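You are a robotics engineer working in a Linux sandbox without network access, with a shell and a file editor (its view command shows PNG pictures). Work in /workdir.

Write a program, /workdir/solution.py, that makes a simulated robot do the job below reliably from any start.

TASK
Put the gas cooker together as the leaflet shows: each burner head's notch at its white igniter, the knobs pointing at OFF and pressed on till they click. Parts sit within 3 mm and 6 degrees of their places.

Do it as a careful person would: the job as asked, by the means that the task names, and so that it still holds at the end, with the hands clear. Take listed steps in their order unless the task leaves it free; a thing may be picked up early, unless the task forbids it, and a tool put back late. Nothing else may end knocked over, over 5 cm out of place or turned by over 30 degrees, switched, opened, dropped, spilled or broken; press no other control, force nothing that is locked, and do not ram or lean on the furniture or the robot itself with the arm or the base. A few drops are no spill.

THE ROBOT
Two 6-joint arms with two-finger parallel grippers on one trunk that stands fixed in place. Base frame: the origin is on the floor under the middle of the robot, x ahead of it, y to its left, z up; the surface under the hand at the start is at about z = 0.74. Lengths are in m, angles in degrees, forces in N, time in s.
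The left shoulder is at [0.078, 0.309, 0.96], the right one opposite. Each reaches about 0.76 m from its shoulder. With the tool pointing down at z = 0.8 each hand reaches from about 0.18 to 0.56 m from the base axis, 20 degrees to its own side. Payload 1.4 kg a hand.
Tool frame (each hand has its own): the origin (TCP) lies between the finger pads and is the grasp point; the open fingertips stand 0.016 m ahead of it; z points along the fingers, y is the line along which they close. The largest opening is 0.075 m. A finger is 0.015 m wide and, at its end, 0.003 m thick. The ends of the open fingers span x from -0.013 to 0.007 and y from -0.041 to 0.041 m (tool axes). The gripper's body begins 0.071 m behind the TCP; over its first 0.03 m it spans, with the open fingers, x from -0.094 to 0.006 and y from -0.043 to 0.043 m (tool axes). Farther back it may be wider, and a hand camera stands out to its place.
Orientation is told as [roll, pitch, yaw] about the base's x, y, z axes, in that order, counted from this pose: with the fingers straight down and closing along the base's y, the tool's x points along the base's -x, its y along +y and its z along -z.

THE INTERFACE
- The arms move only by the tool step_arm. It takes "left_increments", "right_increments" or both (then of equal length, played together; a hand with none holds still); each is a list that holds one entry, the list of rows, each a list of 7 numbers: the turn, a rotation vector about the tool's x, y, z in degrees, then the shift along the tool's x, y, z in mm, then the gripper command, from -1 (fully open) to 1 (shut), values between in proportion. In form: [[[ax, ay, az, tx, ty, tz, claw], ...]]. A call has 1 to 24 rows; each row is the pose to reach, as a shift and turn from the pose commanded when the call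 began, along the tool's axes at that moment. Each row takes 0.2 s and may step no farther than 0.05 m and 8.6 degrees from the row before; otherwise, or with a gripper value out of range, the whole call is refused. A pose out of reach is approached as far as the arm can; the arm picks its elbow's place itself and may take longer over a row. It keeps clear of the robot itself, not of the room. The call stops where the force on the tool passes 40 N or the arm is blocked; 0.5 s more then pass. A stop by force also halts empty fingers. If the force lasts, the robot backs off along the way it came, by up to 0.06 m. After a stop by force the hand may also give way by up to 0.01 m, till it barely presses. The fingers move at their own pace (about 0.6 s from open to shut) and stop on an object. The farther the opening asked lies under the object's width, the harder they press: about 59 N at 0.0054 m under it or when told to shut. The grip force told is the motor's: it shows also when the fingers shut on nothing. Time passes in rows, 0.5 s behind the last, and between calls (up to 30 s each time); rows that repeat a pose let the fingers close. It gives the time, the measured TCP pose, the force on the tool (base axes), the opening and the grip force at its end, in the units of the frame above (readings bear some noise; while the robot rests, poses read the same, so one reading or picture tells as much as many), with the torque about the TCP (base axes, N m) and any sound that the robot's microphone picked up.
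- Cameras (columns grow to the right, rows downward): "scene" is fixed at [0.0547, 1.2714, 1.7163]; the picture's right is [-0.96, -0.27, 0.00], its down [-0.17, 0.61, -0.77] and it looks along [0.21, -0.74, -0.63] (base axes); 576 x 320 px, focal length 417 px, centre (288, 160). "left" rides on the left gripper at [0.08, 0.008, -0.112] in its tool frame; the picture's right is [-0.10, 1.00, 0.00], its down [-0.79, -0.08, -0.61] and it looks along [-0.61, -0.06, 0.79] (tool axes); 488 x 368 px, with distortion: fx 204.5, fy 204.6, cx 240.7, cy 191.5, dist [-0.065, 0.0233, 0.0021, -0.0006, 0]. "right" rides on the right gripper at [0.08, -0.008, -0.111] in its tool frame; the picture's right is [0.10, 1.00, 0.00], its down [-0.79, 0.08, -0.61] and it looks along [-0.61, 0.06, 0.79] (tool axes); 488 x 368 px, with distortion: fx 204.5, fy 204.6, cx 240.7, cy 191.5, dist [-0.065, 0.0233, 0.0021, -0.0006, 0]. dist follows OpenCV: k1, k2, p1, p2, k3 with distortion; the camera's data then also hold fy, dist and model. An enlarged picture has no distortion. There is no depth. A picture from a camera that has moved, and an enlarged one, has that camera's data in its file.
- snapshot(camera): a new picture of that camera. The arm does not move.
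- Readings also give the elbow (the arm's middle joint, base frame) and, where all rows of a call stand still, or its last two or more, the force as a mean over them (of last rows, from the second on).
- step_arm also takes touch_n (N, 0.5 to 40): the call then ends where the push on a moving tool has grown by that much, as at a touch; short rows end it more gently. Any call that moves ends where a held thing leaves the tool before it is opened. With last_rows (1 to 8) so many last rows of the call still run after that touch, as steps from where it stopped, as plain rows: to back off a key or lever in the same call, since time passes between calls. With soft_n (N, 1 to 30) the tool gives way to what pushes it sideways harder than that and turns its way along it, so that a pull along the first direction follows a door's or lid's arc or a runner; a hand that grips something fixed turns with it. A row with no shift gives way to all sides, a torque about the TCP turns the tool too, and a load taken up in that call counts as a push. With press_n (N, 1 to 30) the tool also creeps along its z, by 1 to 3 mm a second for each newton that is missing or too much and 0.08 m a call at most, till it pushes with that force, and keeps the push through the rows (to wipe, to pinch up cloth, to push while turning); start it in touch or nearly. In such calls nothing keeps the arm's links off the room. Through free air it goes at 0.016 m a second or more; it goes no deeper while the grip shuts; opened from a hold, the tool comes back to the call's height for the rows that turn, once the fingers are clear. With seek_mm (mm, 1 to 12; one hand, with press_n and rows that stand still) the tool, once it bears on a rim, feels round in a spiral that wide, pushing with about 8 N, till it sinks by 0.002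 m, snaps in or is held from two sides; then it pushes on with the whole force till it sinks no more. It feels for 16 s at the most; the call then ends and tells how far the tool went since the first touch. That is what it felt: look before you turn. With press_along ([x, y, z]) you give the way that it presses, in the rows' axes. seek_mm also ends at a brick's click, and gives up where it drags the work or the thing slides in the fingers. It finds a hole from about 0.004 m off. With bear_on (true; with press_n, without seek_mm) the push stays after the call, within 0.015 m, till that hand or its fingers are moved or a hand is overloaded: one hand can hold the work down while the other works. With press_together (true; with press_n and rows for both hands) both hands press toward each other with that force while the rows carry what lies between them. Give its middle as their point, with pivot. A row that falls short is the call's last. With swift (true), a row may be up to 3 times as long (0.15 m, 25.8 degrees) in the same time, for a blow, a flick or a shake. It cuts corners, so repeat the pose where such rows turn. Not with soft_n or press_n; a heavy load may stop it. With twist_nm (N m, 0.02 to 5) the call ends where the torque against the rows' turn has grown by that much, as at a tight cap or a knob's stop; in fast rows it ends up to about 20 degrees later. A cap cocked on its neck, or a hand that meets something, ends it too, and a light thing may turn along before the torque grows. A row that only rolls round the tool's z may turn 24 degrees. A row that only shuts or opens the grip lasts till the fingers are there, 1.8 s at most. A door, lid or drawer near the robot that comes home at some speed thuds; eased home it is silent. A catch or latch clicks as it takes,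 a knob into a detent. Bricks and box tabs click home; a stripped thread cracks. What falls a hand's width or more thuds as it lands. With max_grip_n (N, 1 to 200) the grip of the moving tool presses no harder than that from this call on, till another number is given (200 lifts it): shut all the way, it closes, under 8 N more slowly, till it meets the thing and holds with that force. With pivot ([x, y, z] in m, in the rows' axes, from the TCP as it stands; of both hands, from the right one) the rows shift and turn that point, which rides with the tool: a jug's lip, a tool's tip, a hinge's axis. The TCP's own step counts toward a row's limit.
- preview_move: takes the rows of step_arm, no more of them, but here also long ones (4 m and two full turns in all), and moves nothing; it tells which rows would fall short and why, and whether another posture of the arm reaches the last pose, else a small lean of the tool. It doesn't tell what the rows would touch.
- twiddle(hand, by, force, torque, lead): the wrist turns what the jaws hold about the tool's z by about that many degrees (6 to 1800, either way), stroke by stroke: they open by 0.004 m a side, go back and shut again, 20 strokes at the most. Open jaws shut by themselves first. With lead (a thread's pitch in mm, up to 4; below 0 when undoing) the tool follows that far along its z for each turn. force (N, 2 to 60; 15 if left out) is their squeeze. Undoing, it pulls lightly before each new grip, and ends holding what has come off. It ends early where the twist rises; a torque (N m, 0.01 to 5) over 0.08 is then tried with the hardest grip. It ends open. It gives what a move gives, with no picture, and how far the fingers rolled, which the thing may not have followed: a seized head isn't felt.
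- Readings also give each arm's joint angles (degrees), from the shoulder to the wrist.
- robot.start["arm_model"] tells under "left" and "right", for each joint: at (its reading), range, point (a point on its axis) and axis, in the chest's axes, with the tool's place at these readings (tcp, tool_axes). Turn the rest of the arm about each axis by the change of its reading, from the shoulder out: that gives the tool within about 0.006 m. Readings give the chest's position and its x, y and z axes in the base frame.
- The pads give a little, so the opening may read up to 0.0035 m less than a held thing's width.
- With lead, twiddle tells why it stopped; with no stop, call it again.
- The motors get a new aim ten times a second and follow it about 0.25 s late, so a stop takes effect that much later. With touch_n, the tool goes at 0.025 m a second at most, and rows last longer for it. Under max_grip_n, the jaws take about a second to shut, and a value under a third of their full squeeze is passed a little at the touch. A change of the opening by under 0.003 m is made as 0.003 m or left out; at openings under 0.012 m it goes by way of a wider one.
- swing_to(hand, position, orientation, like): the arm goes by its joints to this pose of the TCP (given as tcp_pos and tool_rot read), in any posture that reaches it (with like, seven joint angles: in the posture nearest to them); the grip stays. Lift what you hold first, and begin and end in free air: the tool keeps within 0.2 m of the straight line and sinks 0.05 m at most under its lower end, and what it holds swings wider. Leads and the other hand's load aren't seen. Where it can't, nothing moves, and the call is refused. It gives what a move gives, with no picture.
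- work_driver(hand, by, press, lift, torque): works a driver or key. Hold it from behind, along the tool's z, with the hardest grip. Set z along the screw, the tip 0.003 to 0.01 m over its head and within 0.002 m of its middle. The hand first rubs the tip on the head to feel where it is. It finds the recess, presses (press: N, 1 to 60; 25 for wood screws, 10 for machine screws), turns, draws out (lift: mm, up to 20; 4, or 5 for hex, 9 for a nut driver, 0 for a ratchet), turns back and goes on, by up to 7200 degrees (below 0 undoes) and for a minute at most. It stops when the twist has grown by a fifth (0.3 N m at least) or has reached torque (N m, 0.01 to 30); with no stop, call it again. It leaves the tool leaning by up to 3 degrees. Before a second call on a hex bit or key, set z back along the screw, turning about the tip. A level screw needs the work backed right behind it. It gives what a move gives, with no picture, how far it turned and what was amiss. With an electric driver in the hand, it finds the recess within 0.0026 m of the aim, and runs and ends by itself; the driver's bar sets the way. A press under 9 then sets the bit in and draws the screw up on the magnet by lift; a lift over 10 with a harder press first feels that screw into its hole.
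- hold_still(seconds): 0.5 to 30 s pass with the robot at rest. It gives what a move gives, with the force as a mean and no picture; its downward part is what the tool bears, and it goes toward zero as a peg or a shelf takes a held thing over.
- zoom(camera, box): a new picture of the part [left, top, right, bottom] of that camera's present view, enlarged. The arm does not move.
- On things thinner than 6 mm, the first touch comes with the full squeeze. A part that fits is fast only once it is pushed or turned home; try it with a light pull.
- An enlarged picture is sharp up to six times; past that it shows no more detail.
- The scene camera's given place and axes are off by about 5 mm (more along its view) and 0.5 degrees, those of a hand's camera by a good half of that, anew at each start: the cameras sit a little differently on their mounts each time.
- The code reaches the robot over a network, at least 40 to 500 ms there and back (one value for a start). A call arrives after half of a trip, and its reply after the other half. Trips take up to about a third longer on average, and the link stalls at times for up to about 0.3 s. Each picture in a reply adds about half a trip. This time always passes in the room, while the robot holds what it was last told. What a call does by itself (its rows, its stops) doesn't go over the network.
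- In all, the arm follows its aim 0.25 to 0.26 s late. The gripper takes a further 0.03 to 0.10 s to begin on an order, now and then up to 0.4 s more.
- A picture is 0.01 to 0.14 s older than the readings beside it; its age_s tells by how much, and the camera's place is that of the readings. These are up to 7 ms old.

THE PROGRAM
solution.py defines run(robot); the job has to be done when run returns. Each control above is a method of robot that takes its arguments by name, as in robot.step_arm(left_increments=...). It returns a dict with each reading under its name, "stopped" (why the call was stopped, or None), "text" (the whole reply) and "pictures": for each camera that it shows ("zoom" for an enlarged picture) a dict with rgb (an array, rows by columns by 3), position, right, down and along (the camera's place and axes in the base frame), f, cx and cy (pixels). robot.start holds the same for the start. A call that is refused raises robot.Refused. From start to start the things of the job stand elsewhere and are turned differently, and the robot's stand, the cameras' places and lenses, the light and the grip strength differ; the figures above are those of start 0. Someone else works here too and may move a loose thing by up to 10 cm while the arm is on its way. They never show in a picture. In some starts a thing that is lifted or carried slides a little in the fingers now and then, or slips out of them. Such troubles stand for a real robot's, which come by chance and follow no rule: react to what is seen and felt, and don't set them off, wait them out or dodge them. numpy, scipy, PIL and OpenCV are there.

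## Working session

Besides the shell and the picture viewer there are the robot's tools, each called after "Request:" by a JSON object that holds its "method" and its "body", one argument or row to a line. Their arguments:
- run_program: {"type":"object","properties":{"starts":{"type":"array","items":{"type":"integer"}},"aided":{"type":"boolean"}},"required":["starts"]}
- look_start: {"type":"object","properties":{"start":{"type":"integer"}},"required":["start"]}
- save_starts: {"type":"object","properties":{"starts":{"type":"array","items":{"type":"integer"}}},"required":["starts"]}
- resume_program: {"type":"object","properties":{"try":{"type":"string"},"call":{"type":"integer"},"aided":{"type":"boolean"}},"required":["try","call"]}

Start 0 reads:
time: 0.0
left_tcp_pos: [0.2839, 0.4327, 0.9851]
left_tool_rot: [0.7, 0.2, 0.3]
left_force: [-0.9, 0.5, 0.1]
left_torque: [0.02, -0.01, 0.04]
left_width: 0.075
left_grip_force: 0.1
left_joint angles: [-25.9, 5.8, 0.0, 97.4, 76.7, 90.8, -25.7]
left_elbow: [0.102, 0.32, 1.223]
right_tcp_pos: [0.2969, -0.1508, 0.9884]
right_tool_rot: [1.0, -0.3, 0.3]
right_force: [0.4, 0.1, -0.6]
right_torque: [-0.02, 0.0, 0.02]
right_width: 0.075
right_grip_force: 0.1
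right_joint angles: [27.6, 9.3, 0.0, 92.6, 77.4, 89.3, 27.4]
right_elbow: [0.116, -0.2708, 1.2209]
chest position: [-0.0001, 0.0, 0.96]
chest axes: [[1.0, 0.0004, 0.0], [-0.0004, 1.0, 0.0], [0.0, 0.0, 1.0]]
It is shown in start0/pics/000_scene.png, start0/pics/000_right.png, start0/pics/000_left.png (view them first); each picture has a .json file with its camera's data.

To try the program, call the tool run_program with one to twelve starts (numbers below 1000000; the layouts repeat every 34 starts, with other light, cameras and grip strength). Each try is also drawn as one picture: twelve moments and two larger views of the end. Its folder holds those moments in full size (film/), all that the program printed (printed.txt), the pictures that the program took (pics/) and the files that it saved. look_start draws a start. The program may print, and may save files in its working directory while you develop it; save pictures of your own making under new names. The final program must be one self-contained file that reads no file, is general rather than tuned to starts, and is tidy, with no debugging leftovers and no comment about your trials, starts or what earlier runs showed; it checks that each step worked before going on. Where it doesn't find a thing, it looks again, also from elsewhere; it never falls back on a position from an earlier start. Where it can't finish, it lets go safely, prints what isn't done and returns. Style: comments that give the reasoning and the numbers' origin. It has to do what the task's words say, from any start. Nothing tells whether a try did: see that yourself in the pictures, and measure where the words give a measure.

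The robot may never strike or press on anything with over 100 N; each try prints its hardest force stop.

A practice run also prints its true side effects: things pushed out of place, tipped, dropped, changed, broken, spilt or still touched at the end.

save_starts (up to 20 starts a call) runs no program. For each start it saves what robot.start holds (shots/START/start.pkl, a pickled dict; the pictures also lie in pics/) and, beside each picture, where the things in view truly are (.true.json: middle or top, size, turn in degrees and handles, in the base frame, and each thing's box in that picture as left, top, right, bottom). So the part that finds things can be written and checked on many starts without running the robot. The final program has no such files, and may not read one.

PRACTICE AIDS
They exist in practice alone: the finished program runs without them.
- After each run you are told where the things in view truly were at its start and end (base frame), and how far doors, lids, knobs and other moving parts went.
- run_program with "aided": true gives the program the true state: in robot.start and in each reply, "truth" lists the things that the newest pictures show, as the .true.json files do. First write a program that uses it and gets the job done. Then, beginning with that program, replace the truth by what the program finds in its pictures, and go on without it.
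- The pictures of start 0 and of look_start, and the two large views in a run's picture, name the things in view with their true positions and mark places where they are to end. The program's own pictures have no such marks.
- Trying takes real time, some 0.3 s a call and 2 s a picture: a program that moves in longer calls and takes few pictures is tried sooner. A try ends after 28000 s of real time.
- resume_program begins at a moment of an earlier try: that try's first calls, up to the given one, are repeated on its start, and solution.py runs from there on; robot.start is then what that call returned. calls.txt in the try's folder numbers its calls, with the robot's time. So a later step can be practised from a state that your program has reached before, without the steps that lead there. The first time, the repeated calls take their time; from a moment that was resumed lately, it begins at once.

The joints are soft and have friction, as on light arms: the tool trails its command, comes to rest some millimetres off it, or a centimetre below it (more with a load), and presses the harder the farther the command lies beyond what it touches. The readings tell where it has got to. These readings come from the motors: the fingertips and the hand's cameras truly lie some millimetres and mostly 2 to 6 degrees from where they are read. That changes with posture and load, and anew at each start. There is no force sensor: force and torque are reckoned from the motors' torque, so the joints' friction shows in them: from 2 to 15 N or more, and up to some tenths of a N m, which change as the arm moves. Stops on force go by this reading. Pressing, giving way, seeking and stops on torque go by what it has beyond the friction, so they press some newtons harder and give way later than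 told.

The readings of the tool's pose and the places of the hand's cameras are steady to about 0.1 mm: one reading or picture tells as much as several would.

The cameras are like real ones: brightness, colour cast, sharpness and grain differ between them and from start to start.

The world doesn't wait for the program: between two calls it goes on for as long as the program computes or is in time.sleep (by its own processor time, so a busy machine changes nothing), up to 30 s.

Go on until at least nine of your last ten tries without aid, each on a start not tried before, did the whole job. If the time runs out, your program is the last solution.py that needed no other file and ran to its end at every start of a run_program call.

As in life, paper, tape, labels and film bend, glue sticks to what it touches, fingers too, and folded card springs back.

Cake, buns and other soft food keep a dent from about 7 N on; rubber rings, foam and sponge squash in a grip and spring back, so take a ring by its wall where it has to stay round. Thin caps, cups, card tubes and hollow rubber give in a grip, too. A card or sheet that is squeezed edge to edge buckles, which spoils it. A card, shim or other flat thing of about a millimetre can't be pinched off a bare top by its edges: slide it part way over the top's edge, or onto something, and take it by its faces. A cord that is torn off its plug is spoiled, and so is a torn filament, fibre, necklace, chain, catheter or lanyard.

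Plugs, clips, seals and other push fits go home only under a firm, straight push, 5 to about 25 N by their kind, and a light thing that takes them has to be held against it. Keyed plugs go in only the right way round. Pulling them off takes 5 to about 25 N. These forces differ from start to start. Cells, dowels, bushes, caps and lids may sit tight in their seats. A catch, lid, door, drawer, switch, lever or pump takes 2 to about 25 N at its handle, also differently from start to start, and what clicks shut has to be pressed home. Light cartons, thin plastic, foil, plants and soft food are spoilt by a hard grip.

```bash
cd /workdir; ls -laR . | head -50; nproc; free -g; python3 -c "import cv2, numpy, scipy; print(cv2.__version__, numpy.__version__, scipy.__version__)"; pip list 2>/dev/null | head -80
```

```text
.:
total 16
drwxr-xr-x  4 agent agent 4096 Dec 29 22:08 .
drwxr-xr-x 22 root  root  4096 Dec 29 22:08 ..
drwxr-xr-x  2 agent agent 4096 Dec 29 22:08 pics
drwxr-xr-x  3 agent agent 4096 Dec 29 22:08 start0

./pics:
total 8
drwxr-xr-x 2 agent agent 4096 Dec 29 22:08 .
drwxr-xr-x 4 agent agent 4096 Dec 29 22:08 ..

./start0:
total 12
drwxr-xr-x 3 agent agent 4096 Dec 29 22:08 .
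drwxr-xr-x 4 agent agent 4096 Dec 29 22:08 ..
drwxr-xr-x 2 agent agent 4096 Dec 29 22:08 pics

./start0/pics:
total 780
drwxr-xr-x 2 agent agent   4096 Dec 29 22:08 .
drwxr-xr-x 3 agent agent   4096 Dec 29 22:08 ..
-rw-r--r-- 1 agent agent    276 Jan  1  1970 000_left.json
-rw-r--r-- 1 agent agent 216826 Jan  1  1970 000_left.png
-rw-r--r-- 1 agent agent    275 Jan  1  1970 000_right.json
-rw-r--r-- 1 agent agent 258066 Jan  1  1970 000_right.png
-rw-r--r-- 1 agent agent    198 Jan  1  1970 000_scene.json
-rw-r--r-- 1 agent agent 295855 Jan  1  1970 000_scene.png
2
               total        used        free      shared  buff/cache   available
Mem:               3           0           3           0           0           3
Swap:              0           0           0
4.12.0 2.3.5 1.16.1
```

View /workdir/start0/pics/000_scene.png

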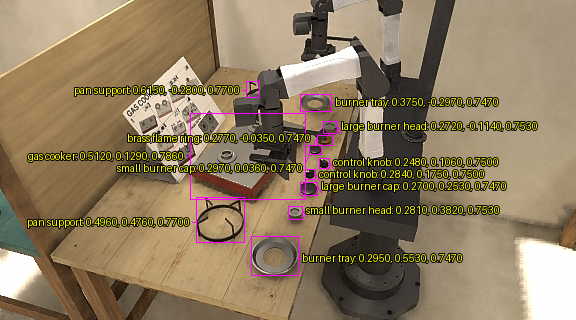

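View /workdir/start0/pics/000_right.png

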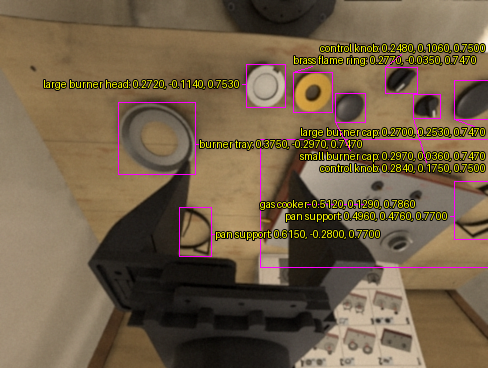

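View /workdir/start0/pics/000_left.png

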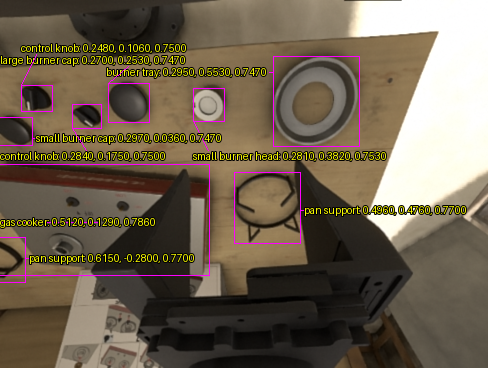

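Request:
{"method": "save_starts", "body": {
  "starts": [0,1,2,3,4,5,6,7,8,9,10,11,12,13,14,15,16,17,18,19]
}}

```text
shots/0: start.pkl, pics/000_scene.true.json, pics/000_right.true.json, pics/000_left.true.json
shots/1: start.pkl, pics/000_scene.true.json, pics/000_right.true.json, pics/000_left.true.json
shots/2: start.pkl, pics/000_scene.true.json, pics/000_right.true.json, pics/000_left.true.json
shots/3: start.pkl, pics/000_scene.true.json, pics/000_right.true.json, pics/000_left.true.json
shots/4: start.pkl, pics/000_scene.true.json, pics/000_right.true.json, pics/000_left.true.json
shots/5: start.pkl, pics/000_scene.true.json, pics/000_right.true.json, pics/000_left.true.json
shots/6: start.pkl, pics/000_scene.true.json, pics/000_right.true.json, pics/000_left.true.json
shots/7: start.pkl, pics/000_scene.true.json, pics/000_right.true.json, pics/000_left.true.json
shots/8: start.pkl, pics/000_scene.true.json, pics/000_right.true.json, pics/000_left.true.json
shots/9: start.pkl, pics/000_scene.true.json, pics/000_right.true.json, pics/000_left.true.json
shots/10: start.pkl, pics/000_scene.true.json, pics/000_right.true.json, pics/000_left.true.json
shots/11: start.pkl, pics/000_scene.true.json, pics/000_right.true.json, pics/000_left.true.json
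shots/12: start.pkl, pics/000_scene.true.json, pics/000_right.true.json, pics/000_left.true.json
shots/13: start.pkl, pics/000_scene.true.json, pics/000_right.true.json, pics/000_left.true.json
shots/14: start.pkl, pics/000_scene.true.json, pics/000_right.true.json, pics/000_left.true.json
shots/15: start.pkl, pics/000_scene.true.json, pics/000_right.true.json, pics/000_left.true.json
shots/16: start.pkl, pics/000_scene.true.json, pics/000_right.true.json, pics/000_left.true.json
shots/17: start.pkl, pics/000_scene.true.json, pics/000_right.true.json, pics/000_left.true.json
shots/18: start.pkl, pics/000_scene.true.json, pics/000_right.true.json, pics/000_left.true.json
shots/19: start.pkl, pics/000_scene.true.json, pics/000_right.true.json, pics/000_left.true.json
```

```bash
cd /workdir; cat start0/pics/*.json; ls -R | head -60
```

```text
{"position": [0.2047, 0.4384, 1.0981], "right": [0.0903, 0.9959, 0.0119], "down": [0.7903, -0.0789, 0.6076], "along": [0.606, -0.0454, -0.7942], "f": 204.5, "cx": 240.7, "cy": 191.5, "fy": 204.6, "dist": [-0.065, 0.0233, 0.0021, -0.0006, 0], "model": "radial", "age_s": 0.128}{"position": [0.2154, -0.1617, 1.0988], "right": [-0.1042, 0.9944, 0.0163], "down": [0.7832, 0.072, 0.6176], "along": [0.613, 0.0771, -0.7864], "f": 204.5, "cx": 240.7, "cy": 191.5, "fy": 204.6, "dist": [-0.065, 0.0233, 0.0021, -0.0006, 0], "model": "radial", "age_s": 0.123}{"position": [0.0547, 1.2714, 1.7163], "right": [-0.9633, -0.2686, 0.0], "down": [-0.1703, 0.6107, -0.7733], "along": [0.2077, -0.7449, -0.634], "f": 417.4, "cx": 288.0, "cy": 160.0, "age_s": 0.126}.:
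pics
shots
start0

./pics:

./shots:
0
1
10
11
12
13
14
15
16
17
18
19
2
3
4
5
6
7
8
9

./shots/0:
pics
start.pkl

./shots/0/pics:
000_left.json
000_left.png
000_left.true.json
000_right.json
000_right.png
000_right.true.json
000_scene.json
000_scene.png
000_scene.true.json

./shots/1:
pics
start.pkl

./shots/1/pics:
000_left.json
000_left.png
000_left.true.json
000_right.json
000_right.png
000_right.true.json
000_scene.json
000_scene.png
000_scene.true.json

./shots/10:
```

Request:
{"method": "save_starts", "body": {
  "starts": [20,21,22,23,24,25,26,27,28,29,30,31,32,33]
}}

```text
shots/20: start.pkl, pics/000_scene.true.json, pics/000_right.true.json, pics/000_left.true.json
shots/21: start.pkl, pics/000_scene.true.json, pics/000_right.true.json, pics/000_left.true.json
shots/22: start.pkl, pics/000_scene.true.json, pics/000_right.true.json, pics/000_left.true.json
shots/23: start.pkl, pics/000_scene.true.json, pics/000_right.true.json, pics/000_left.true.json
shots/24: start.pkl, pics/000_scene.true.json, pics/000_right.true.json, pics/000_left.true.json
shots/25: start.pkl, pics/000_scene.true.json, pics/000_right.true.json, pics/000_left.true.json
shots/26: start.pkl, pics/000_scene.true.json, pics/000_right.true.json, pics/000_left.true.json
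shots/27: start.pkl, pics/000_scene.true.json, pics/000_right.true.json, pics/000_left.true.json
shots/28: start.pkl, pics/000_scene.true.json, pics/000_right.true.json, pics/000_left.true.json
shots/29: start.pkl, pics/000_scene.true.json, pics/000_right.true.json, pics/000_left.true.json
shots/30: start.pkl, pics/000_scene.true.json, pics/000_right.true.json, pics/000_left.true.json
shots/31: start.pkl, pics/000_scene.true.json, pics/000_right.true.json, pics/000_left.true.json
shots/32: start.pkl, pics/000_scene.true.json, pics/000_right.true.json, pics/000_left.true.json
shots/33: start.pkl, pics/000_scene.true.json, pics/000_right.true.json, pics/000_left.true.json
```

```bash
cd /workdir; cat shots/0/pics/000_scene.true.json; echo; cat shots/0/pics/000_left.true.json; echo; python3 -c "
import pickle
d=pickle.load(open('shots/0/start.pkl','rb'))
for k,v in d.items():
    if k=='pictures':
        for c,p in v.items():
            print(c,{kk:(vv.shape if kk=='rgb' else vv) for kk,vv in p.items()})
    else: print(k,':',v)
"
```

```text
{"time_s": 0.0, "things": [{"name": "gas cooker", "centre": [0.512, 0.129, 0.786], "size": [0.422, 0.25, 0.093], "yaw": -101.0, "tilt": 0, "foot_top_z": [0.74, 0.833], "box": [190, 113, 305, 199]}, {"name": "burner tray", "centre": [0.295, 0.553, 0.747], "size": [0.136, 0.136, 0.014], "yaw": -137.0, "tilt": 0, "foot_top_z": [0.74, 0.754], "box": [251, 236, 298, 275]}, {"name": "large burner head", "centre": [0.272, -0.114, 0.753], "size": [0.057, 0.057, 0.026], "yaw": -117.0, "tilt": 0, "foot_top_z": [0.74, 0.766], "box": [323, 121, 337, 133]}, {"name": "brass flame ring", "centre": [0.277, -0.035, 0.747], "size": [0.058, 0.058, 0.015], "yaw": -90.0, "tilt": 0, "foot_top_z": [0.74, 0.755], "box": [317, 135, 332, 145]}, {"name": "large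 burner cap", "centre": [0.27, 0.253, 0.747], "size": [0.059, 0.059, 0.014], "yaw": -93.0, "tilt": 0, "foot_top_z": [0.74, 0.754], "box": [300, 182, 317, 195]}, {"name": "pan support", "centre": [0.496, 0.476, 0.77], "size": [0.146, 0.146, 0.06], "yaw": 101.0, "tilt": 0, "foot_top_z": [0.74, 0.8], "box": [196, 197, 244, 242]}, {"name": "burner tray", "centre": [0.375, -0.297, 0.747], "size": [0.136, 0.136, 0.014], "yaw": -141.0, "tilt": 0, "foot_top_z": [0.74, 0.754], "box": [300, 94, 331, 111]}, {"name": "small burner head", "centre": [0.281, 0.382, 0.753], "size": [0.045, 0.045, 0.026], "yaw": -9.0, "tilt": 0, "foot_top_z": [0.74, 0.766], "box": [288, 206, 302, 219]}, {"name": "small burner cap", "centre": [0.297, 0.036, 0.747], "size": [0.047, 0.047, 0.014], "yaw": -89.0, "tilt": 0, "foot_top_z": [0.74, 0.754], "box": [309, 145, 321, 154]}, {"name": "pan support", "centre": [0.615, -0.28, 0.77], "size": [0.146, 0.146, 0.06], "yaw": -69.0, "tilt": 0, "foot_top_z": [0.74, 0.8], "box": [246, 81, 259, 97]}, {"name": "control knob", "centre": [0.248, 0.106, 0.75], "size": [0.036, 0.034, 0.021], "yaw": -120.0, "tilt": 0, "foot_top_z": [0.74, 0.761], "box": [319, 158, 329, 168]}, {"name": "control knob", "centre": [0.284, 0.175, 0.75], "size": [0.036, 0.034, 0.021], "yaw": -53.0, "tilt": 0, "foot_top_z": [0.74, 0.761], "box": [305, 169, 315, 179]}]}
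{"time_s": 0.0, "things": [{"name": "gas cooker", "centre": [0.512, 0.129, 0.786], "size": [0.422, 0.25, 0.093], "yaw": -101.0, "tilt": 0, "foot_top_z": [0.74, 0.833], "box": [-14, 164, 209, 275]}, {"name": "burner tray", "centre": [0.295, 0.553, 0.747], "size": [0.136, 0.136, 0.014], "yaw": -137.0, "tilt": 0, "foot_top_z": [0.74, 0.754], "box": [273, 56, 359, 146]}, {"name": "large burner head", "centre": [0.272, -0.114, 0.753], "size": [0.057, 0.057, 0.026], "yaw": -117.0, "tilt": 0, "foot_top_z": [0.74, 0.766]}, {"name": "brass flame ring", "centre": [0.277, -0.035, 0.747], "size": [0.058, 0.058, 0.015], "yaw": -90.0, "tilt": 0, "foot_top_z": [0.74, 0.755]}, {"name": "large burner cap", "centre": [0.27, 0.253, 0.747], "size": [0.059, 0.059, 0.014], "yaw": -93.0, "tilt": 0, "foot_top_z": [0.74, 0.754], "box": [108, 83, 149, 122]}, {"name": "pan support", "centre": [0.496, 0.476, 0.77], "size": [0.146, 0.146, 0.06], "yaw": 101.0, "tilt": 0, "foot_top_z": [0.74, 0.8], "box": [234, 172, 300, 243]}, {"name": "burner tray", "centre": [0.375, -0.297, 0.747], "size": [0.136, 0.136, 0.014], "yaw": -141.0, "tilt": 0, "foot_top_z": [0.74, 0.754]}, {"name": "small burner head", "centre": [0.281, 0.382, 0.753], "size": [0.045, 0.045, 0.026], "yaw": -9.0, "tilt": 0, "foot_top_z": [0.74, 0.766], "box": [193, 88, 224, 121]}, {"name": "small burner cap", "centre": [0.297, 0.036, 0.747], "size": [0.047, 0.047, 0.014], "yaw": -89.0, "tilt": 0, "foot_top_z": [0.74, 0.754], "box": [-4, 117, 32, 145]}, {"name": "pan support", "centre": [0.615, -0.28, 0.77], "size": [0.146, 0.146, 0.06], "yaw": -69.0, "tilt": 0, "foot_top_z": [0.74, 0.8], "box": [-15, 237, 25, 282]}, {"name": "control knob", "centre": [0.248, 0.106, 0.75], "size": [0.036, 0.034, 0.021], "yaw": -120.0, "tilt": 0, "foot_top_z":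 [0.74, 0.761], "box": [21, 85, 52, 111]}, {"name": "control knob", "centre": [0.284, 0.175, 0.75], "size": [0.036, 0.034, 0.021], "yaw": -53.0, "tilt": 0, "foot_top_z": [0.74, 0.761], "box": [72, 104, 101, 128]}]}
stopped : None
text : time: 0.0
left_tcp_pos: [0.2839, 0.4327, 0.9851]
left_tool_rot: [0.7, 0.2, 0.3]
left_force: [-0.9, 0.5, 0.1]
left_torque: [0.02, -0.01, 0.04]
left_width: 0.075
left_grip_force: 0.1
left_joint angles: [-25.9, 5.8, 0.0, 97.4, 76.7, 90.8, -25.7]
left_elbow: [0.102, 0.32, 1.223]
right_tcp_pos: [0.2969, -0.1508, 0.9884]
right_tool_rot: [1.0, -0.3, 0.3]
right_force: [0.4, 0.1, -0.6]
right_torque: [-0.02, 0.0, 0.02]
right_width: 0.075
right_grip_force: 0.1
right_joint angles: [27.6, 9.3, 0.0, 92.6, 77.4, 89.3, 27.4]
right_elbow: [0.116, -0.2708, 1.2209]
chest position: [-0.0001, 0.0, 0.96]
chest axes: [[1.0, 0.0004, 0.0], [-0.0004, 1.0, 0.0], [0.0, 0.0, 1.0]]
time : 0.0
left_tcp_pos : [0.2839, 0.4327, 0.9851]
left_tool_rot : [0.7, 0.2, 0.3]
left_force : [-0.9, 0.5, 0.1]
left_torque : [0.02, -0.01, 0.04]
left_width : 0.075
left_grip_force : 0.1
left_joint angles : [-25.9, 5.8, 0.0, 97.4, 76.7, 90.8, -25.7]
left_elbow : [0.102, 0.32, 1.223]
right_tcp_pos : [0.2969, -0.1508, 0.9884]
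right_tool_rot : [1.0, -0.3, 0.3]
right_force : [0.4, 0.1, -0.6]
right_torque : [-0.02, 0.0, 0.02]
right_width : 0.075
right_grip_force : 0.1
right_joint angles : [27.6, 9.3, 0.0, 92.6, 77.4, 89.3, 27.4]
right_elbow : [0.116, -0.2708, 1.2209]
chest position : [-0.0001, 0.0, 0.96]
chest axes : [[1.0, 0.0004, 0.0], [-0.0004, 1.0, 0.0], [0.0, 0.0, 1.0]]
scene {'position': array([0.0547, 1.2714, 1.7163]), 'right': array([-0.9633, -0.2686,  0.    ]), 'down': array([-0.1703,  0.6107, -0.7733]), 'along': array([ 0.2077, -0.7449, -0.634 ]), 'f': 417.4, 'cx': 288.0, 'cy': 160.0, 'age_s': 0.126, 'rgb': (320, 576, 3)}
right {'position': array([ 0.2154, -0.1617,  1.0988]), 'right': array([-0.1042,  0.9944,  0.0163]), 'down': array([0.7832, 0.072 , 0.6176]), 'along': array([ 0.613 ,  0.0771, -0.7864]), 'f': 204.5, 'cx': 240.7, 'cy': 191.5, 'fy': 204.6, 'dist': array([-0.065 ,  0.0233,  0.0021, -0.0006,  0.    ]), 'model': 'radial', 'age_s': 0.123, 'rgb': (368, 488, 3)}
left {'position': array([0.2047, 0.4384, 1.0981]), 'right': array([0.0903, 0.9959, 0.0119]), 'down': array([ 0.7903, -0.0789,  0.6076]), 'along': array([ 0.606 , -0.0454, -0.7942]), 'f': 204.5, 'cx': 240.7, 'cy': 191.5, 'fy': 204.6, 'dist': array([-0.065 ,  0.0233,  0.0021, -0.0006,  0.    ]), 'model': 'radial', 'age_s': 0.128, 'rgb': (368, 488, 3)}
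arm_model : {'left': {'at': [-25.94, 5.76, 0.0, 97.39, 76.75, 90.75, -25.66], 'range': [[-148.0, 173.0], [-88.0, 118.0], [0.0, 0.0], [2.0, 175.0], [-88.0, 88.0], [2.0, 178.0], [-118.0, 118.0]], 'point': [[0.06, 0.3, -0.0409], [0.078, 0.3087, 0.0], [0.078, 0.3087, 0.0], [0.1018, 0.3203, 0.2627], [0.3286, 0.4306, 0.2654], [0.3643, 0.448, 0.1914], [0.3286, 0.4312, 0.1561]], 'axis': [[0.0, 0.0, -1.0], [-0.4374, 0.8993, 0.0], [0.0, 0.0, 0.0], [-0.4374, 0.8993, 0.0], [-0.4374, 0.8993, 0.0], [0.8993, 0.4374, 0.0018], [0.0042, -0.0126, 0.9999]], 'slides': [False, False, False, False, False, False, False], 'tcp': [0.284, 0.4326, 0.0252], 'tool_axes': [[-1.0, -0.0049, 0.0041], [-0.0048, 0.9999, 0.0126], [-0.0042, 0.0126, -0.9999]]}, 'right': {'at': [27.62, 9.33, 0.0, 92.55, 77.4, 89.29, 27.38], 'range': [[-148.0, 173.0], [-88.0, 118.0], [0.0, 0.0], [2.0, 175.0], [-88.0, 88.0], [2.0, 178.0], [-118.0, 118.0]], 'point': [[0.06, -0.3, -0.0409], [0.0777, -0.2907, 0.0], [0.0777, -0.2907, 0.0], [0.1156, -0.2709, 0.2605], [0.339, -0.154, 0.2688], [0.3748, -0.1352, 0.1953], [0.34, -0.153, 0.1595]], 'axis': [[0.0, 0.0, 1.0], [-0.4637, 0.886, 0.0], [0.0, 0.0, 0.0], [-0.4637, 0.886, 0.0], [-0.4637, 0.886, 0.0], [-0.8859, -0.4636, -0.0126], [0.0055, 0.0168, -0.9998]], 'slides': [False, False, False, False, False, False, False], 'tcp': [0.2967, -0.151, 0.0283], 'tool_axes': [[-1.0, -0.0044, -0.0055], [-0.0045, 0.9999, 0.0167], [0.0055, 0.0168, -0.9998]]}}
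```

```bash
cd /workdir; mkdir -p tmp; python3 -c "
import json,glob
for s in range(34):
    d=json.load(open(f'shots/{s}/pics/000_scene.true.json'))
    print(s)
    for t in d['things']:
        print('   ',t['name'],t['centre'],t['size'],t['yaw'],t['tilt'],t['foot_top_z'], {k:v for k,v in t.items() if k not in ('name','centre','size','yaw','tilt','foot_top_z','box')})
" | head -120
python3 -c "
import cv2, numpy as np
ims=[cv2.imread(f'shots/{s}/pics/000_scene.png') for s in range(12)]
print([i.shape for i in ims])
rows=[np.hstack(ims[i*3:i*3+3]) for i in range(4)]
cv2.imwrite('tmp/m.png',np.vstack(rows))
"
```

```text
0
    gas cooker [0.512, 0.129, 0.786] [0.422, 0.25, 0.093] -101.0 0 [0.74, 0.833] {}
    burner tray [0.295, 0.553, 0.747] [0.136, 0.136, 0.014] -137.0 0 [0.74, 0.754] {}
    large burner head [0.272, -0.114, 0.753] [0.057, 0.057, 0.026] -117.0 0 [0.74, 0.766] {}
    brass flame ring [0.277, -0.035, 0.747] [0.058, 0.058, 0.015] -90.0 0 [0.74, 0.755] {}
    large burner cap [0.27, 0.253, 0.747] [0.059, 0.059, 0.014] -93.0 0 [0.74, 0.754] {}
    pan support [0.496, 0.476, 0.77] [0.146, 0.146, 0.06] 101.0 0 [0.74, 0.8] {}
    burner tray [0.375, -0.297, 0.747] [0.136, 0.136, 0.014] -141.0 0 [0.74, 0.754] {}
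    small burner head [0.281, 0.382, 0.753] [0.045, 0.045, 0.026] -9.0 0 [0.74, 0.766] {}
    small burner cap [0.297, 0.036, 0.747] [0.047, 0.047, 0.014] -89.0 0 [0.74, 0.754] {}
    pan support [0.615, -0.28, 0.77] [0.146, 0.146, 0.06] -69.0 0 [0.74, 0.8] {}
    control knob [0.248, 0.106, 0.75] [0.036, 0.034, 0.021] -120.0 0 [0.74, 0.761] {}
    control knob [0.284, 0.175, 0.75] [0.036, 0.034, 0.021] -53.0 0 [0.74, 0.761] {}
1
    gas cooker [0.469, 0.169, 0.786] [0.422, 0.25, 0.093] -86.0 0 [0.74, 0.833] {}
    burner tray [0.433, 0.576, 0.747] [0.136, 0.136, 0.014] -82.0 0 [0.74, 0.754] {}
    large burner head [0.267, -0.051, 0.753] [0.057, 0.057, 0.026] -166.0 0 [0.74, 0.766] {}
    brass flame ring [0.277, 0.065, 0.747] [0.058, 0.058, 0.015] -90.0 0 [0.74, 0.755] {}
    large burner cap [0.47, 0.442, 0.747] [0.059, 0.059, 0.014] 85.0 0 [0.74, 0.754] {}
    pan support [0.647, 0.617, 0.77] [0.146, 0.146, 0.06] 169.0 0 [0.74, 0.8] {}
    burner tray [0.349, -0.228, 0.747] [0.136, 0.136, 0.014] 126.0 0 [0.74, 0.754] {}
    small burner head [0.272, 0.395, 0.753] [0.045, 0.045, 0.026] 176.0 0 [0.74, 0.766] {}
    small burner cap [0.261, 0.139, 0.747] [0.047, 0.047, 0.014] -87.0 0 [0.74, 0.754] {}
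    pan support [0.549, -0.156, 0.77] [0.146, 0.146, 0.06] 172.0 0 [0.74, 0.8] {}
    control knob [0.265, 0.202, 0.75] [0.036, 0.034, 0.021] -85.0 0 [0.74, 0.761] {}
    control knob [0.247, 0.26, 0.75] [0.036, 0.034, 0.021] 86.0 0 [0.74, 0.761] {}
2
    gas cooker [0.559, 0.215, 0.786] [0.422, 0.25, 0.093] -91.0 0 [0.74, 0.833] {}
    burner tray [0.386, 0.592, 0.747] [0.136, 0.136, 0.014] 164.0 0 [0.74, 0.754] {}
    large burner head [0.31, -0.032, 0.753] [0.057, 0.057, 0.026] 10.0 0 [0.74, 0.766] {}
    brass flame ring [0.325, 0.053, 0.747] [0.058, 0.058, 0.015] 177.0 0 [0.74, 0.755] {}
    large burner cap [0.366, 0.431, 0.747] [0.059, 0.059, 0.014] 173.0 0 [0.74, 0.754] {}
    pan support [0.596, 0.623, 0.77] [0.146, 0.146, 0.06] 95.0 0 [0.74, 0.8] {}
    burner tray [0.449, -0.191, 0.747] [0.136, 0.136, 0.014] -144.0 0 [0.74, 0.754] {}
    small burner head [0.335, 0.324, 0.753] [0.045, 0.045, 0.026] 102.0 0 [0.74, 0.766] {}
    small burner cap [0.354, 0.132, 0.747] [0.047, 0.047, 0.014] -100.0 0 [0.74, 0.754] {}
    pan support [0.674, -0.151, 0.77] [0.146, 0.146, 0.06] 50.0 0 [0.74, 0.8] {}
    control knob [0.348, 0.202, 0.75] [0.036, 0.034, 0.021] 95.0 0 [0.74, 0.761] {}
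    control knob [0.374, 0.259, 0.75] [0.036, 0.034, 0.021] 179.0 0 [0.74, 0.761] {}
3
    gas cooker [0.594, 0.104, 0.786] [0.422, 0.25, 0.093] -90.0 0 [0.74, 0.833] {}
    burner tray [0.412, 0.508, 0.747] [0.136, 0.136, 0.014] -174.0 0 [0.74, 0.754] {}
    large burner head [0.56, -0.171, 0.753] [0.057, 0.057, 0.026] -3.0 0 [0.74, 0.766] {}
    brass flame ring [0.416, -0.051, 0.747] [0.058, 0.058, 0.015] 7.0 0 [0.74, 0.755] {}
    large burner cap [0.388, 0.242, 0.747] [0.059, 0.059, 0.014] -85.0 0 [0.74, 0.754] {}
    pan support [0.623, 0.478, 0.77] [0.146, 0.146, 0.06] 46.0 0 [0.74, 0.8] {}
    burner tray [0.395, -0.37, 0.747] [0.136, 0.136, 0.014] -4.0 0 [0.74, 0.754] {}
    small burner head [0.366, 0.366, 0.753] [0.045, 0.045, 0.026] -74.0 0 [0.74, 0.766] {}
    small burner cap [0.409, 0.033, 0.747] [0.047, 0.047, 0.014] -91.0 0 [0.74, 0.754] {}
    pan support [0.575, -0.391, 0.77] [0.146, 0.146, 0.06] -13.0 0 [0.74, 0.8] {}
    control knob [0.411, 0.099, 0.75] [0.036, 0.034, 0.021] -115.0 0 [0.74, 0.761] {}
    control knob [0.404, 0.173, 0.75] [0.036, 0.034, 0.021] 92.0 0 [0.74, 0.761] {}
4
    gas cooker [0.454, 0.294, 0.786] [0.422, 0.25, 0.093] -102.0 0 [0.74, 0.833] {}
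    burner tray [0.242, 0.664, 0.747] [0.136, 0.136, 0.014] 87.0 0 [0.74, 0.754] {}
    large burner head [0.273, -0.035, 0.753] [0.057, 0.057, 0.026] 135.0 0 [0.74, 0.766] {}
    brass flame ring [0.221, 0.066, 0.747] [0.058, 0.058, 0.015] -65.0 0 [0.74, 0.755] {}
    large burner cap [0.221, 0.402, 0.747] [0.059, 0.059, 0.014] 8.0 0 [0.74, 0.754] {}
    pan support [0.52, 0.686, 0.77] [0.146, 0.146, 0.06] -43.0 0 [0.74, 0.8] {}
    burner tray [0.31, -0.244, 0.747] [0.136, 0.136, 0.014] 94.0 0 [0.74, 0.754] {}
    small burner head [0.24, 0.541, 0.753] [0.045, 0.045, 0.026] -40.0 0 [0.74, 0.766] {}
    small burner cap [0.228, 0.176, 0.747] [0.047, 0.047, 0.014] -91.0 0 [0.74, 0.754] {}
    pan support [0.548, -0.061, 0.77] [0.146, 0.146, 0.06] 173.0 0 [0.74, 0.8] {}
    control knob [0.239, 0.251, 0.75] [0.036, 0.034, 0.021] -90.0 0 [0.74, 0.761] {}
    control knob [0.229, 0.324, 0.75] [0.036, 0.034, 0.021] -70.0 0 [0.74, 0.761] {}
5
    gas cooker [0.539, 0.224, 0.786] [0.422, 0.25, 0.093] 92.0 0 [0.74, 0.833] {}
    burner tray [0.342, 0.565, 0.747] [0.136, 0.136, 0.014] 26.0 0 [0.74, 0.754] {}
    large burner head [0.264, -0.104, 0.753] [0.057, 0.057, 0.026] 168.0 0 [0.74, 0.766] {}
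    brass flame ring [0.373, -0.057, 0.747] [0.058, 0.058, 0.015] -38.0 0 [0.74, 0.755] {}
    large burner cap [0.28, 0.307, 0.747] [0.059, 0.059, 0.014] -82.0 0 [0.74, 0.754] {}
    pan support [0.56, 0.559, 0.77] [0.146, 0.146, 0.06] 33.0 0 [0.74, 0.8] {}
    burner tray [0.396, -0.316, 0.747] [0.136, 0.136, 0.014] -154.0 0 [0.74, 0.754] {}
    small burner head [0.273, 0.39, 0.753] [0.045, 0.045, 0.026] -69.0 0 [0.74, 0.766] {}
    small burner cap [0.27, 0.067, 0.747] [0.047, 0.047, 0.014] -47.0 0 [0.74, 0.754] {}
    pan support [0.584, -0.131, 0.77] [0.146, 0.146, 0.06] 92.0 0 [0.74, 0.8] {}
    control knob [0.295, 0.155, 0.75] [0.036, 0.034, 0.021] -167.0 0 [0.74, 0.761] {}
    control knob [0.364, 0.231, 0.75] [0.036, 0.034, 0.021] 178.0 0 [0.74, 0.761] {}
6
    gas cooker [0.613, 0.252, 0.786] [0.422, 0.25, 0.093] -88.0 0 [0.74, 0.833] {}
    burner tray [0.445, 0.635, 0.747] [0.136, 0.136, 0.014] 126.0 0 [0.74, 0.754] {}
    large burner head [0.427, -0.035, 0.753] [0.057, 0.057, 0.026] 49.0 0 [0.74, 0.766] {}
    brass flame ring [0.411, 0.068, 0.747] [0.058, 0.058, 0.015] -88.0 0 [0.74, 0.755] {}
    large burner cap [0.375, 0.371, 0.747] [0.059, 0.059, 0.014] -68.0 0 [0.74, 0.754] {}
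    pan support [0.657, 0.619, 0.77] [0.146, 0.146, 0.06] -149.0 0 [0.74, 0.8] {}
    burner tray [0.466, -0.24, 0.747] [0.136, 0.136, 0.014] 129.0 0 [0.74, 0.754] {}
    small burner head [0.38, 0.451, 0.753] [0.045, 0.045, 0.026] 174.0 0 [0.74, 0.766] {}
    small burner cap [0.349, 0.139, 0.747] [0.047, 0.047, 0.014] -87.0 0 [0.74, 0.754] {}
    pan support [0.707, -0.186, 0.77] [0.146, 0.146, 0.06] -21.0 0 [0.74, 0.8] {}
    control knob [0.421, 0.167, 0.75] [0.036, 0.034, 0.021] -107.0 0 [0.74, 0.761] {}
    control knob [0.384, 0.228, 0.75] [0.036, 0.034, 0.021] -15.0 0 [0.74, 0.761] {}
7
    gas cooker [0.556, 0.175, 0.786] [0.422, 0.25, 0.093] -90.0 0 [0.74, 0.833] {}
    burner tray [0.412, 0.684, 0.747] [0.136, 0.136, 0.014] -14.0 0 [0.74, 0.754] {}
    large burner head [0.33, -0.058, 0.753] [0.057, 0.057, 0.026] -127.0 0 [0.74, 0.766] {}
    brass flame ring [0.343, 0.06, 0.747] [0.058, 0.058, 0.015] -104.0 0 [0.74, 0.755] {}
    large burner cap [0.51, 0.454, 0.747] [0.059, 0.059, 0.014] 19.0 0 [0.74, 0.754] {}
    pan support [0.64, 0.603, 0.77] [0.146, 0.146, 0.06] -79.0 0 [0.74, 0.8] {}
    burner tray [0.421, -0.219, 0.747] [0.136, 0.136, 0.014] 63.0 0 [0.74, 0.754] {}
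    small burner head [0.414, 0.447, 0.753] [0.045, 0.045, 0.026] 116.0 0 [0.74, 0.766] {}
    small burner cap [0.329, 0.136, 0.747] [0.047, 0.047, 0.014] -94.0 0 [0.74, 0.754] {}
    pan support [0.69, -0.172, 0.77] [0.146, 0.146, 0.06] -170.0 0 [0.74, 0.8] {}
    control knob [0.365, 0.221, 0.75] [0.036, 0.034, 0.021] -100.0 0 [0.74, 0.761] {}
    control knob [0.326, 0.312, 0.75] [0.036, 0.034, 0.021] -119.0 0 [0.74, 0.761] {}
8
    gas cooker [0.444, 0.1, 0.786] [0.422, 0.25, 0.093] 96.0 0 [0.74, 0.833] {}
    burner tray [0.357, 0.627, 0.747] [0.136, 0.136, 0.014] 168.0 0 [0.74, 0.754] {}
    large burner head [0.186, -0.036, 0.753] [0.057, 0.057, 0.026] -88.0 0 [0.74, 0.766] {}
    brass flame ring [0.233, 0.049, 0.747] [0.058, 0.058, 0.015] 5.0 0 [0.74, 0.755] {}
    large burner cap [0.24, 0.466, 0.747] [0.059, 0.059, 0.014] 26.0 0 [0.74, 0.754] {}
    pan support [0.605, 0.665, 0.77] [0.146, 0.146, 0.06] 84.0 0 [0.74, 0.8] {}
    burner tray [0.229, -0.25, 0.747] [0.136, 0.136, 0.014] 83.0 0 [0.74, 0.754] {}
    small burner head [0.349, 0.431, 0.753] [0.045, 0.045, 0.026] -37.0 0 [0.74, 0.766] {}
    small burner cap [0.231, 0.134, 0.747] [0.047, 0.047, 0.014] -82.0 0 [0.74, 0.754] {}
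    pan support [0.43, -0.263, 0.77] [0.146, 0.146, 0.06] -127.0 0 [0.74, 0.8] {}
    control knob [0.225, 0.201, 0.75] [0.036, 0.034, 0.021] -75.0 0 [0.74, 0.761] {}
    control knob [0.231, 0.305, 0.75] [0.036, 0.034, 0.021] 103.0 0 [0.74, 0.761] {}
9
    gas cooker [0.493, 0.131, 0.786] [0.422, 0.25, 0.093] -90.0 0 [0.74, 0.833] {}
    burner tray [0.338, 0.596, 0.747] [0.136, 0.136, 0.014] 105.0 0 [0.74, 0.754] {}
[(320, 576, 3), (320, 576, 3), (320, 576, 3), (320, 576, 3), (320, 576, 3), (320, 576, 3), (320, 576, 3), (320, 576, 3), (320, 576, 3), (320, 576, 3), (320, 576, 3), (320, 576, 3)]
```

View /workdir/tmp/m.png

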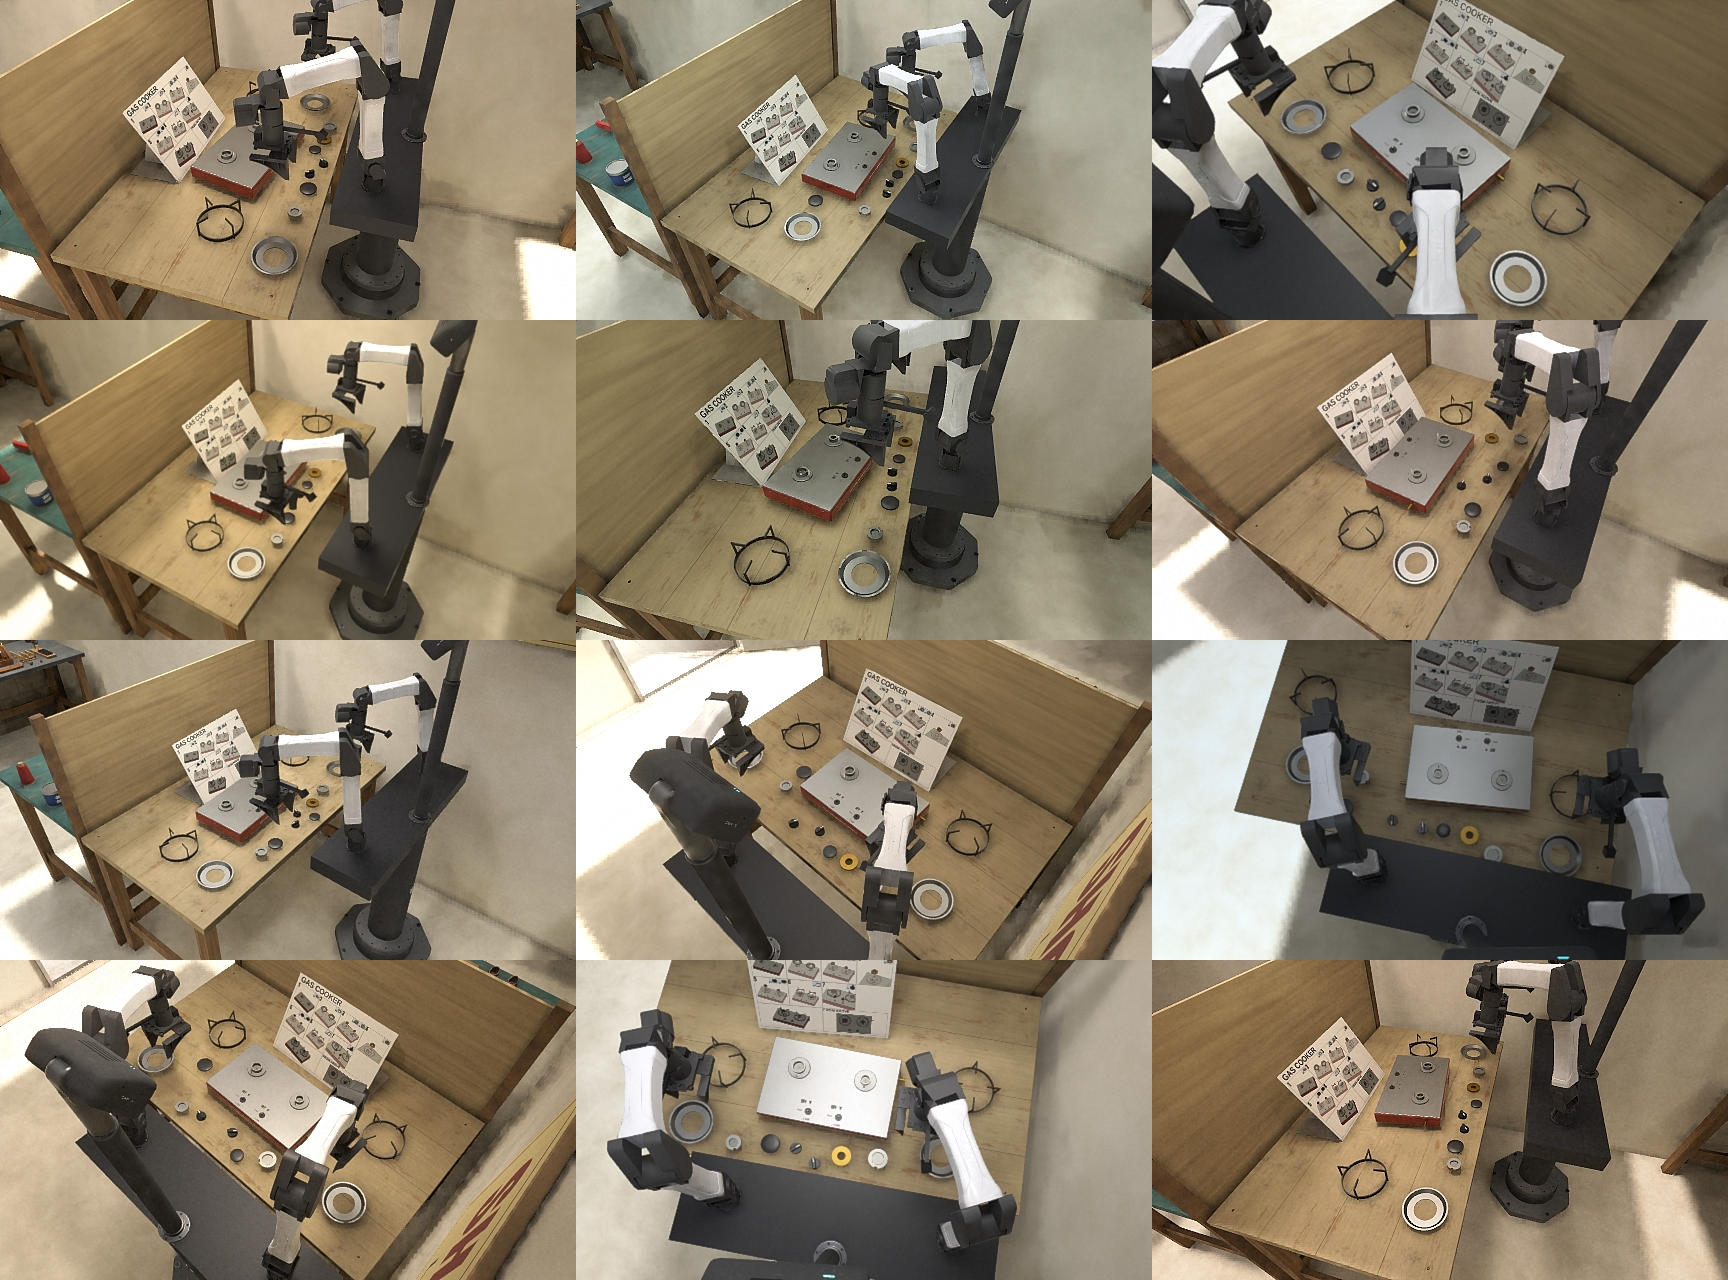

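```bash
cd /workdir; cat > solution.py <<'EOF'
import numpy as np
def run(robot):
    def z(cam, box):
        r = robot.zoom(camera=cam, box=box)
        p = r['pictures']['zoom']
        print(box, p['rgb'].shape, {k:v for k,v in p.items() if k!='rgb'}, r['time'])
        return r
    r=z('scene',[270,0,430,130])
    print(r['text'], list(r.keys()))
    z('scene',[270,10,350,90])
    z('scene',[340,40,420,120])
    z('scene',[290,50,370,130])
    z('scene',[200,80,360,220])
    z('scene',[160,140,240,220])
EOF
python3 -c "
import json,glob
for s in range(34):
    d=json.load(open(f'shots/{s}/pics/000_scene.true.json'))
    c=json.load(open(f'shots/{s}/pics/000_scene.json'))
    print(s, c['position'], c['f'], [ (t['centre'][:2],t['yaw'],t['foot_top_z']) for t in d['things'] if t['name']=='gas cooker'], len(d['things']))
"
```

```text
0 [0.0547, 1.2714, 1.7163] 417.4 [([0.512, 0.129], -101.0, [0.74, 0.833])] 12
1 [-0.3012, 1.3764, 2.0393] 439.6 [([0.469, 0.169], -86.0, [0.74, 0.833])] 12
2 [0.0632, -0.2962, 1.7748] 437.3 [([0.559, 0.215], -91.0, [0.74, 0.833])] 12
3 [-0.1881, 1.282, 2.0679] 439.6 [([0.594, 0.104], -90.0, [0.74, 0.833])] 12
4 [0.1382, 1.0913, 1.4912] 316.0 [([0.454, 0.294], -102.0, [0.74, 0.833])] 12
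5 [0.0817, 0.8534, 1.5888] 296.8 [([0.539, 0.224], 92.0, [0.74, 0.833])] 12
6 [-0.4534, 1.3414, 1.9442] 439.6 [([0.613, 0.252], -88.0, [0.74, 0.833])] 12
7 [-0.1322, -0.4444, 2.0331] 439.6 [([0.556, 0.175], -90.0, [0.74, 0.833])] 12
8 [0.1017, 0.1225, 1.962] 375.1 [([0.444, 0.1], 96.0, [0.74, 0.833])] 12
9 [-0.1142, -0.4925, 2.0465] 439.6 [([0.493, 0.131], -90.0, [0.74, 0.833])] 12
10 [0.1133, -0.0572, 1.9651] 402.6 [([0.431, 0.091], -91.0, [0.74, 0.833])] 12
11 [0.2635, 1.049, 1.5235] 283.3 [([0.616, 0.179], 99.0, [0.74, 0.833])] 12
12 [0.0135, 1.0033, 1.5061] 315.9 [([0.425, 0.282], 88.0, [0.74, 0.833])] 13
13 [-0.1622, 1.0374, 1.9305] 433.8 [([0.571, 0.238], 85.0, [0.74, 0.833])] 12
14 [0.2153, 0.3118, 1.9707] 320.6 [([0.613, 0.128], -92.0, [0.74, 0.833])] 12
15 [-0.0575, 0.9445, 1.6227] 282.8 [([0.505, 0.266], -85.0, [0.74, 0.833])] 12
16 [0.2863, -0.095, 1.9536] 332.3 [([0.595, 0.13], -91.0, [0.74, 0.833])] 12
17 [0.2688, 0.5426, 1.8763] 277.6 [([0.595, 0.204], -91.0, [0.74, 0.833])] 12
18 [0.1676, -0.3972, 1.7924] 316.7 [([0.584, 0.149], -82.0, [0.74, 0.833])] 12
19 [-0.2996, 0.7565, 2.0914] 413.8 [([0.472, 0.112], -92.0, [0.74, 0.833])] 12
20 [0.0645, 1.0235, 1.5358] 297.7 [([0.517, 0.189], -90.0, [0.74, 0.833])] 12
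21 [0.0328, -0.3223, 1.78] 439.6 [([0.497, 0.205], -89.0, [0.74, 0.833])] 12
22 [-0.0544, 0.7829, 1.7224] 313.5 [([0.466, 0.289], -90.0, [0.74, 0.833])] 12
23 [-0.1628, 1.2903, 2.1297] 439.6 [([0.432, 0.121], -86.0, [0.74, 0.833])] 12
24 [-0.1224, 1.5292, 2.0549] 439.6 [([0.544, 0.281], -86.0, [0.74, 0.833])] 12
25 [-0.3421, 1.9519, 2.0057] 439.6 [([0.587, 0.233], 93.0, [0.74, 0.833])] 12
26 [0.0599, 0.8771, 1.7175] 265.2 [([0.501, 0.187], -92.0, [0.74, 0.833])] 12
27 [0.0963, 0.8418, 1.7423] 280.1 [([0.508, 0.218], -78.0, [0.74, 0.833])] 12
28 [-0.1023, 1.2164, 1.7179] 439.6 [([0.542, 0.133], -88.0, [0.74, 0.833])] 12
29 [-0.3778, 1.5219, 1.9918] 439.6 [([0.517, 0.189], -90.0, [0.74, 0.833])] 12
30 [0.2014, 1.0699, 1.5202] 289.1 [([0.494, 0.111], -94.0, [0.74, 0.833])] 12
31 [0.2632, -0.0311, 1.9655] 353.4 [([0.605, 0.116], -81.0, [0.74, 0.833])] 12
32 [-0.0144, 1.4023, 2.169] 439.6 [([0.553, 0.166], -91.0, [0.74, 0.833])] 12
33 [-0.1401, -0.468, 2.0281] 439.6 [([0.51, 0.182], -82.0, [0.74, 0.833])] 12
```

Request:
{"method": "run_program", "body": {
  "starts": [2]
}}

```text
start 2: the program crashed; ended at 0 s after 1 calls; force stops 0; side effects: none; picture: runs/003_start2/film.png
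truly, at the start (base frame, m): gas cooker middle [0.559, 0.215, 0.786], turned -91.0 degrees; burner tray middle [0.386, 0.592, 0.747], turned 164.0 degrees; large burner head middle [0.31, -0.032, 0.753], turned 10.0 degrees; brass flame ring middle [0.325, 0.053, 0.747], turned 177.0 degrees; large burner cap middle [0.366, 0.431, 0.747], turned 173.0 degrees; pan support middle [0.596, 0.623, 0.77], turned 95.0 degrees; burner tray middle [0.449, -0.191, 0.747], turned -144.0 degrees; small burner head middle [0.335, 0.324, 0.753], turned 102.0 degrees; small burner cap middle [0.354, 0.132, 0.747], turned -100.0 degrees; pan support middle [0.674, -0.151, 0.77], turned 50.0 degrees; control knob middle [0.348, 0.202, 0.75], turned 95.0 degrees; control knob middle [0.374, 0.259, 0.75], turned 179.0 degrees
truly, at the end (base frame, m): gas cooker middle [0.559, 0.215, 0.786], turned -91.0 degrees; burner tray middle [0.386, 0.592, 0.747], turned 164.0 degrees; large burner head middle [0.31, -0.032, 0.753], turned 10.0 degrees; brass flame ring middle [0.325, 0.053, 0.747], turned 177.0 degrees; large burner cap middle [0.366, 0.431, 0.747], turned 173.0 degrees; pan support middle [0.596, 0.623, 0.77], turned 95.0 degrees; burner tray middle [0.449, -0.191, 0.747], turned -144.0 degrees; small burner head middle [0.335, 0.324, 0.753], turned 102.0 degrees; small burner cap middle [0.354, 0.132, 0.747], turned -100.0 degrees; pan support middle [0.674, -0.151, 0.77], turned 50.0 degrees; control knob middle [0.348, 0.202, 0.75], turned 95.0 degrees; control knob middle [0.374, 0.259, 0.75], turned 179.0 degrees
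Traceback (most recent call last):
  File "solution.py", line 8, in run
    r=z('scene',[270,0,430,130])
  File "solution.py", line 6, in z
    print(box, p['rgb'].shape, {k:v for k,v in p.items() if k!='rgb'}, r['time'])
                                                                       ~^^^^^^^^
KeyError: 'time'
```

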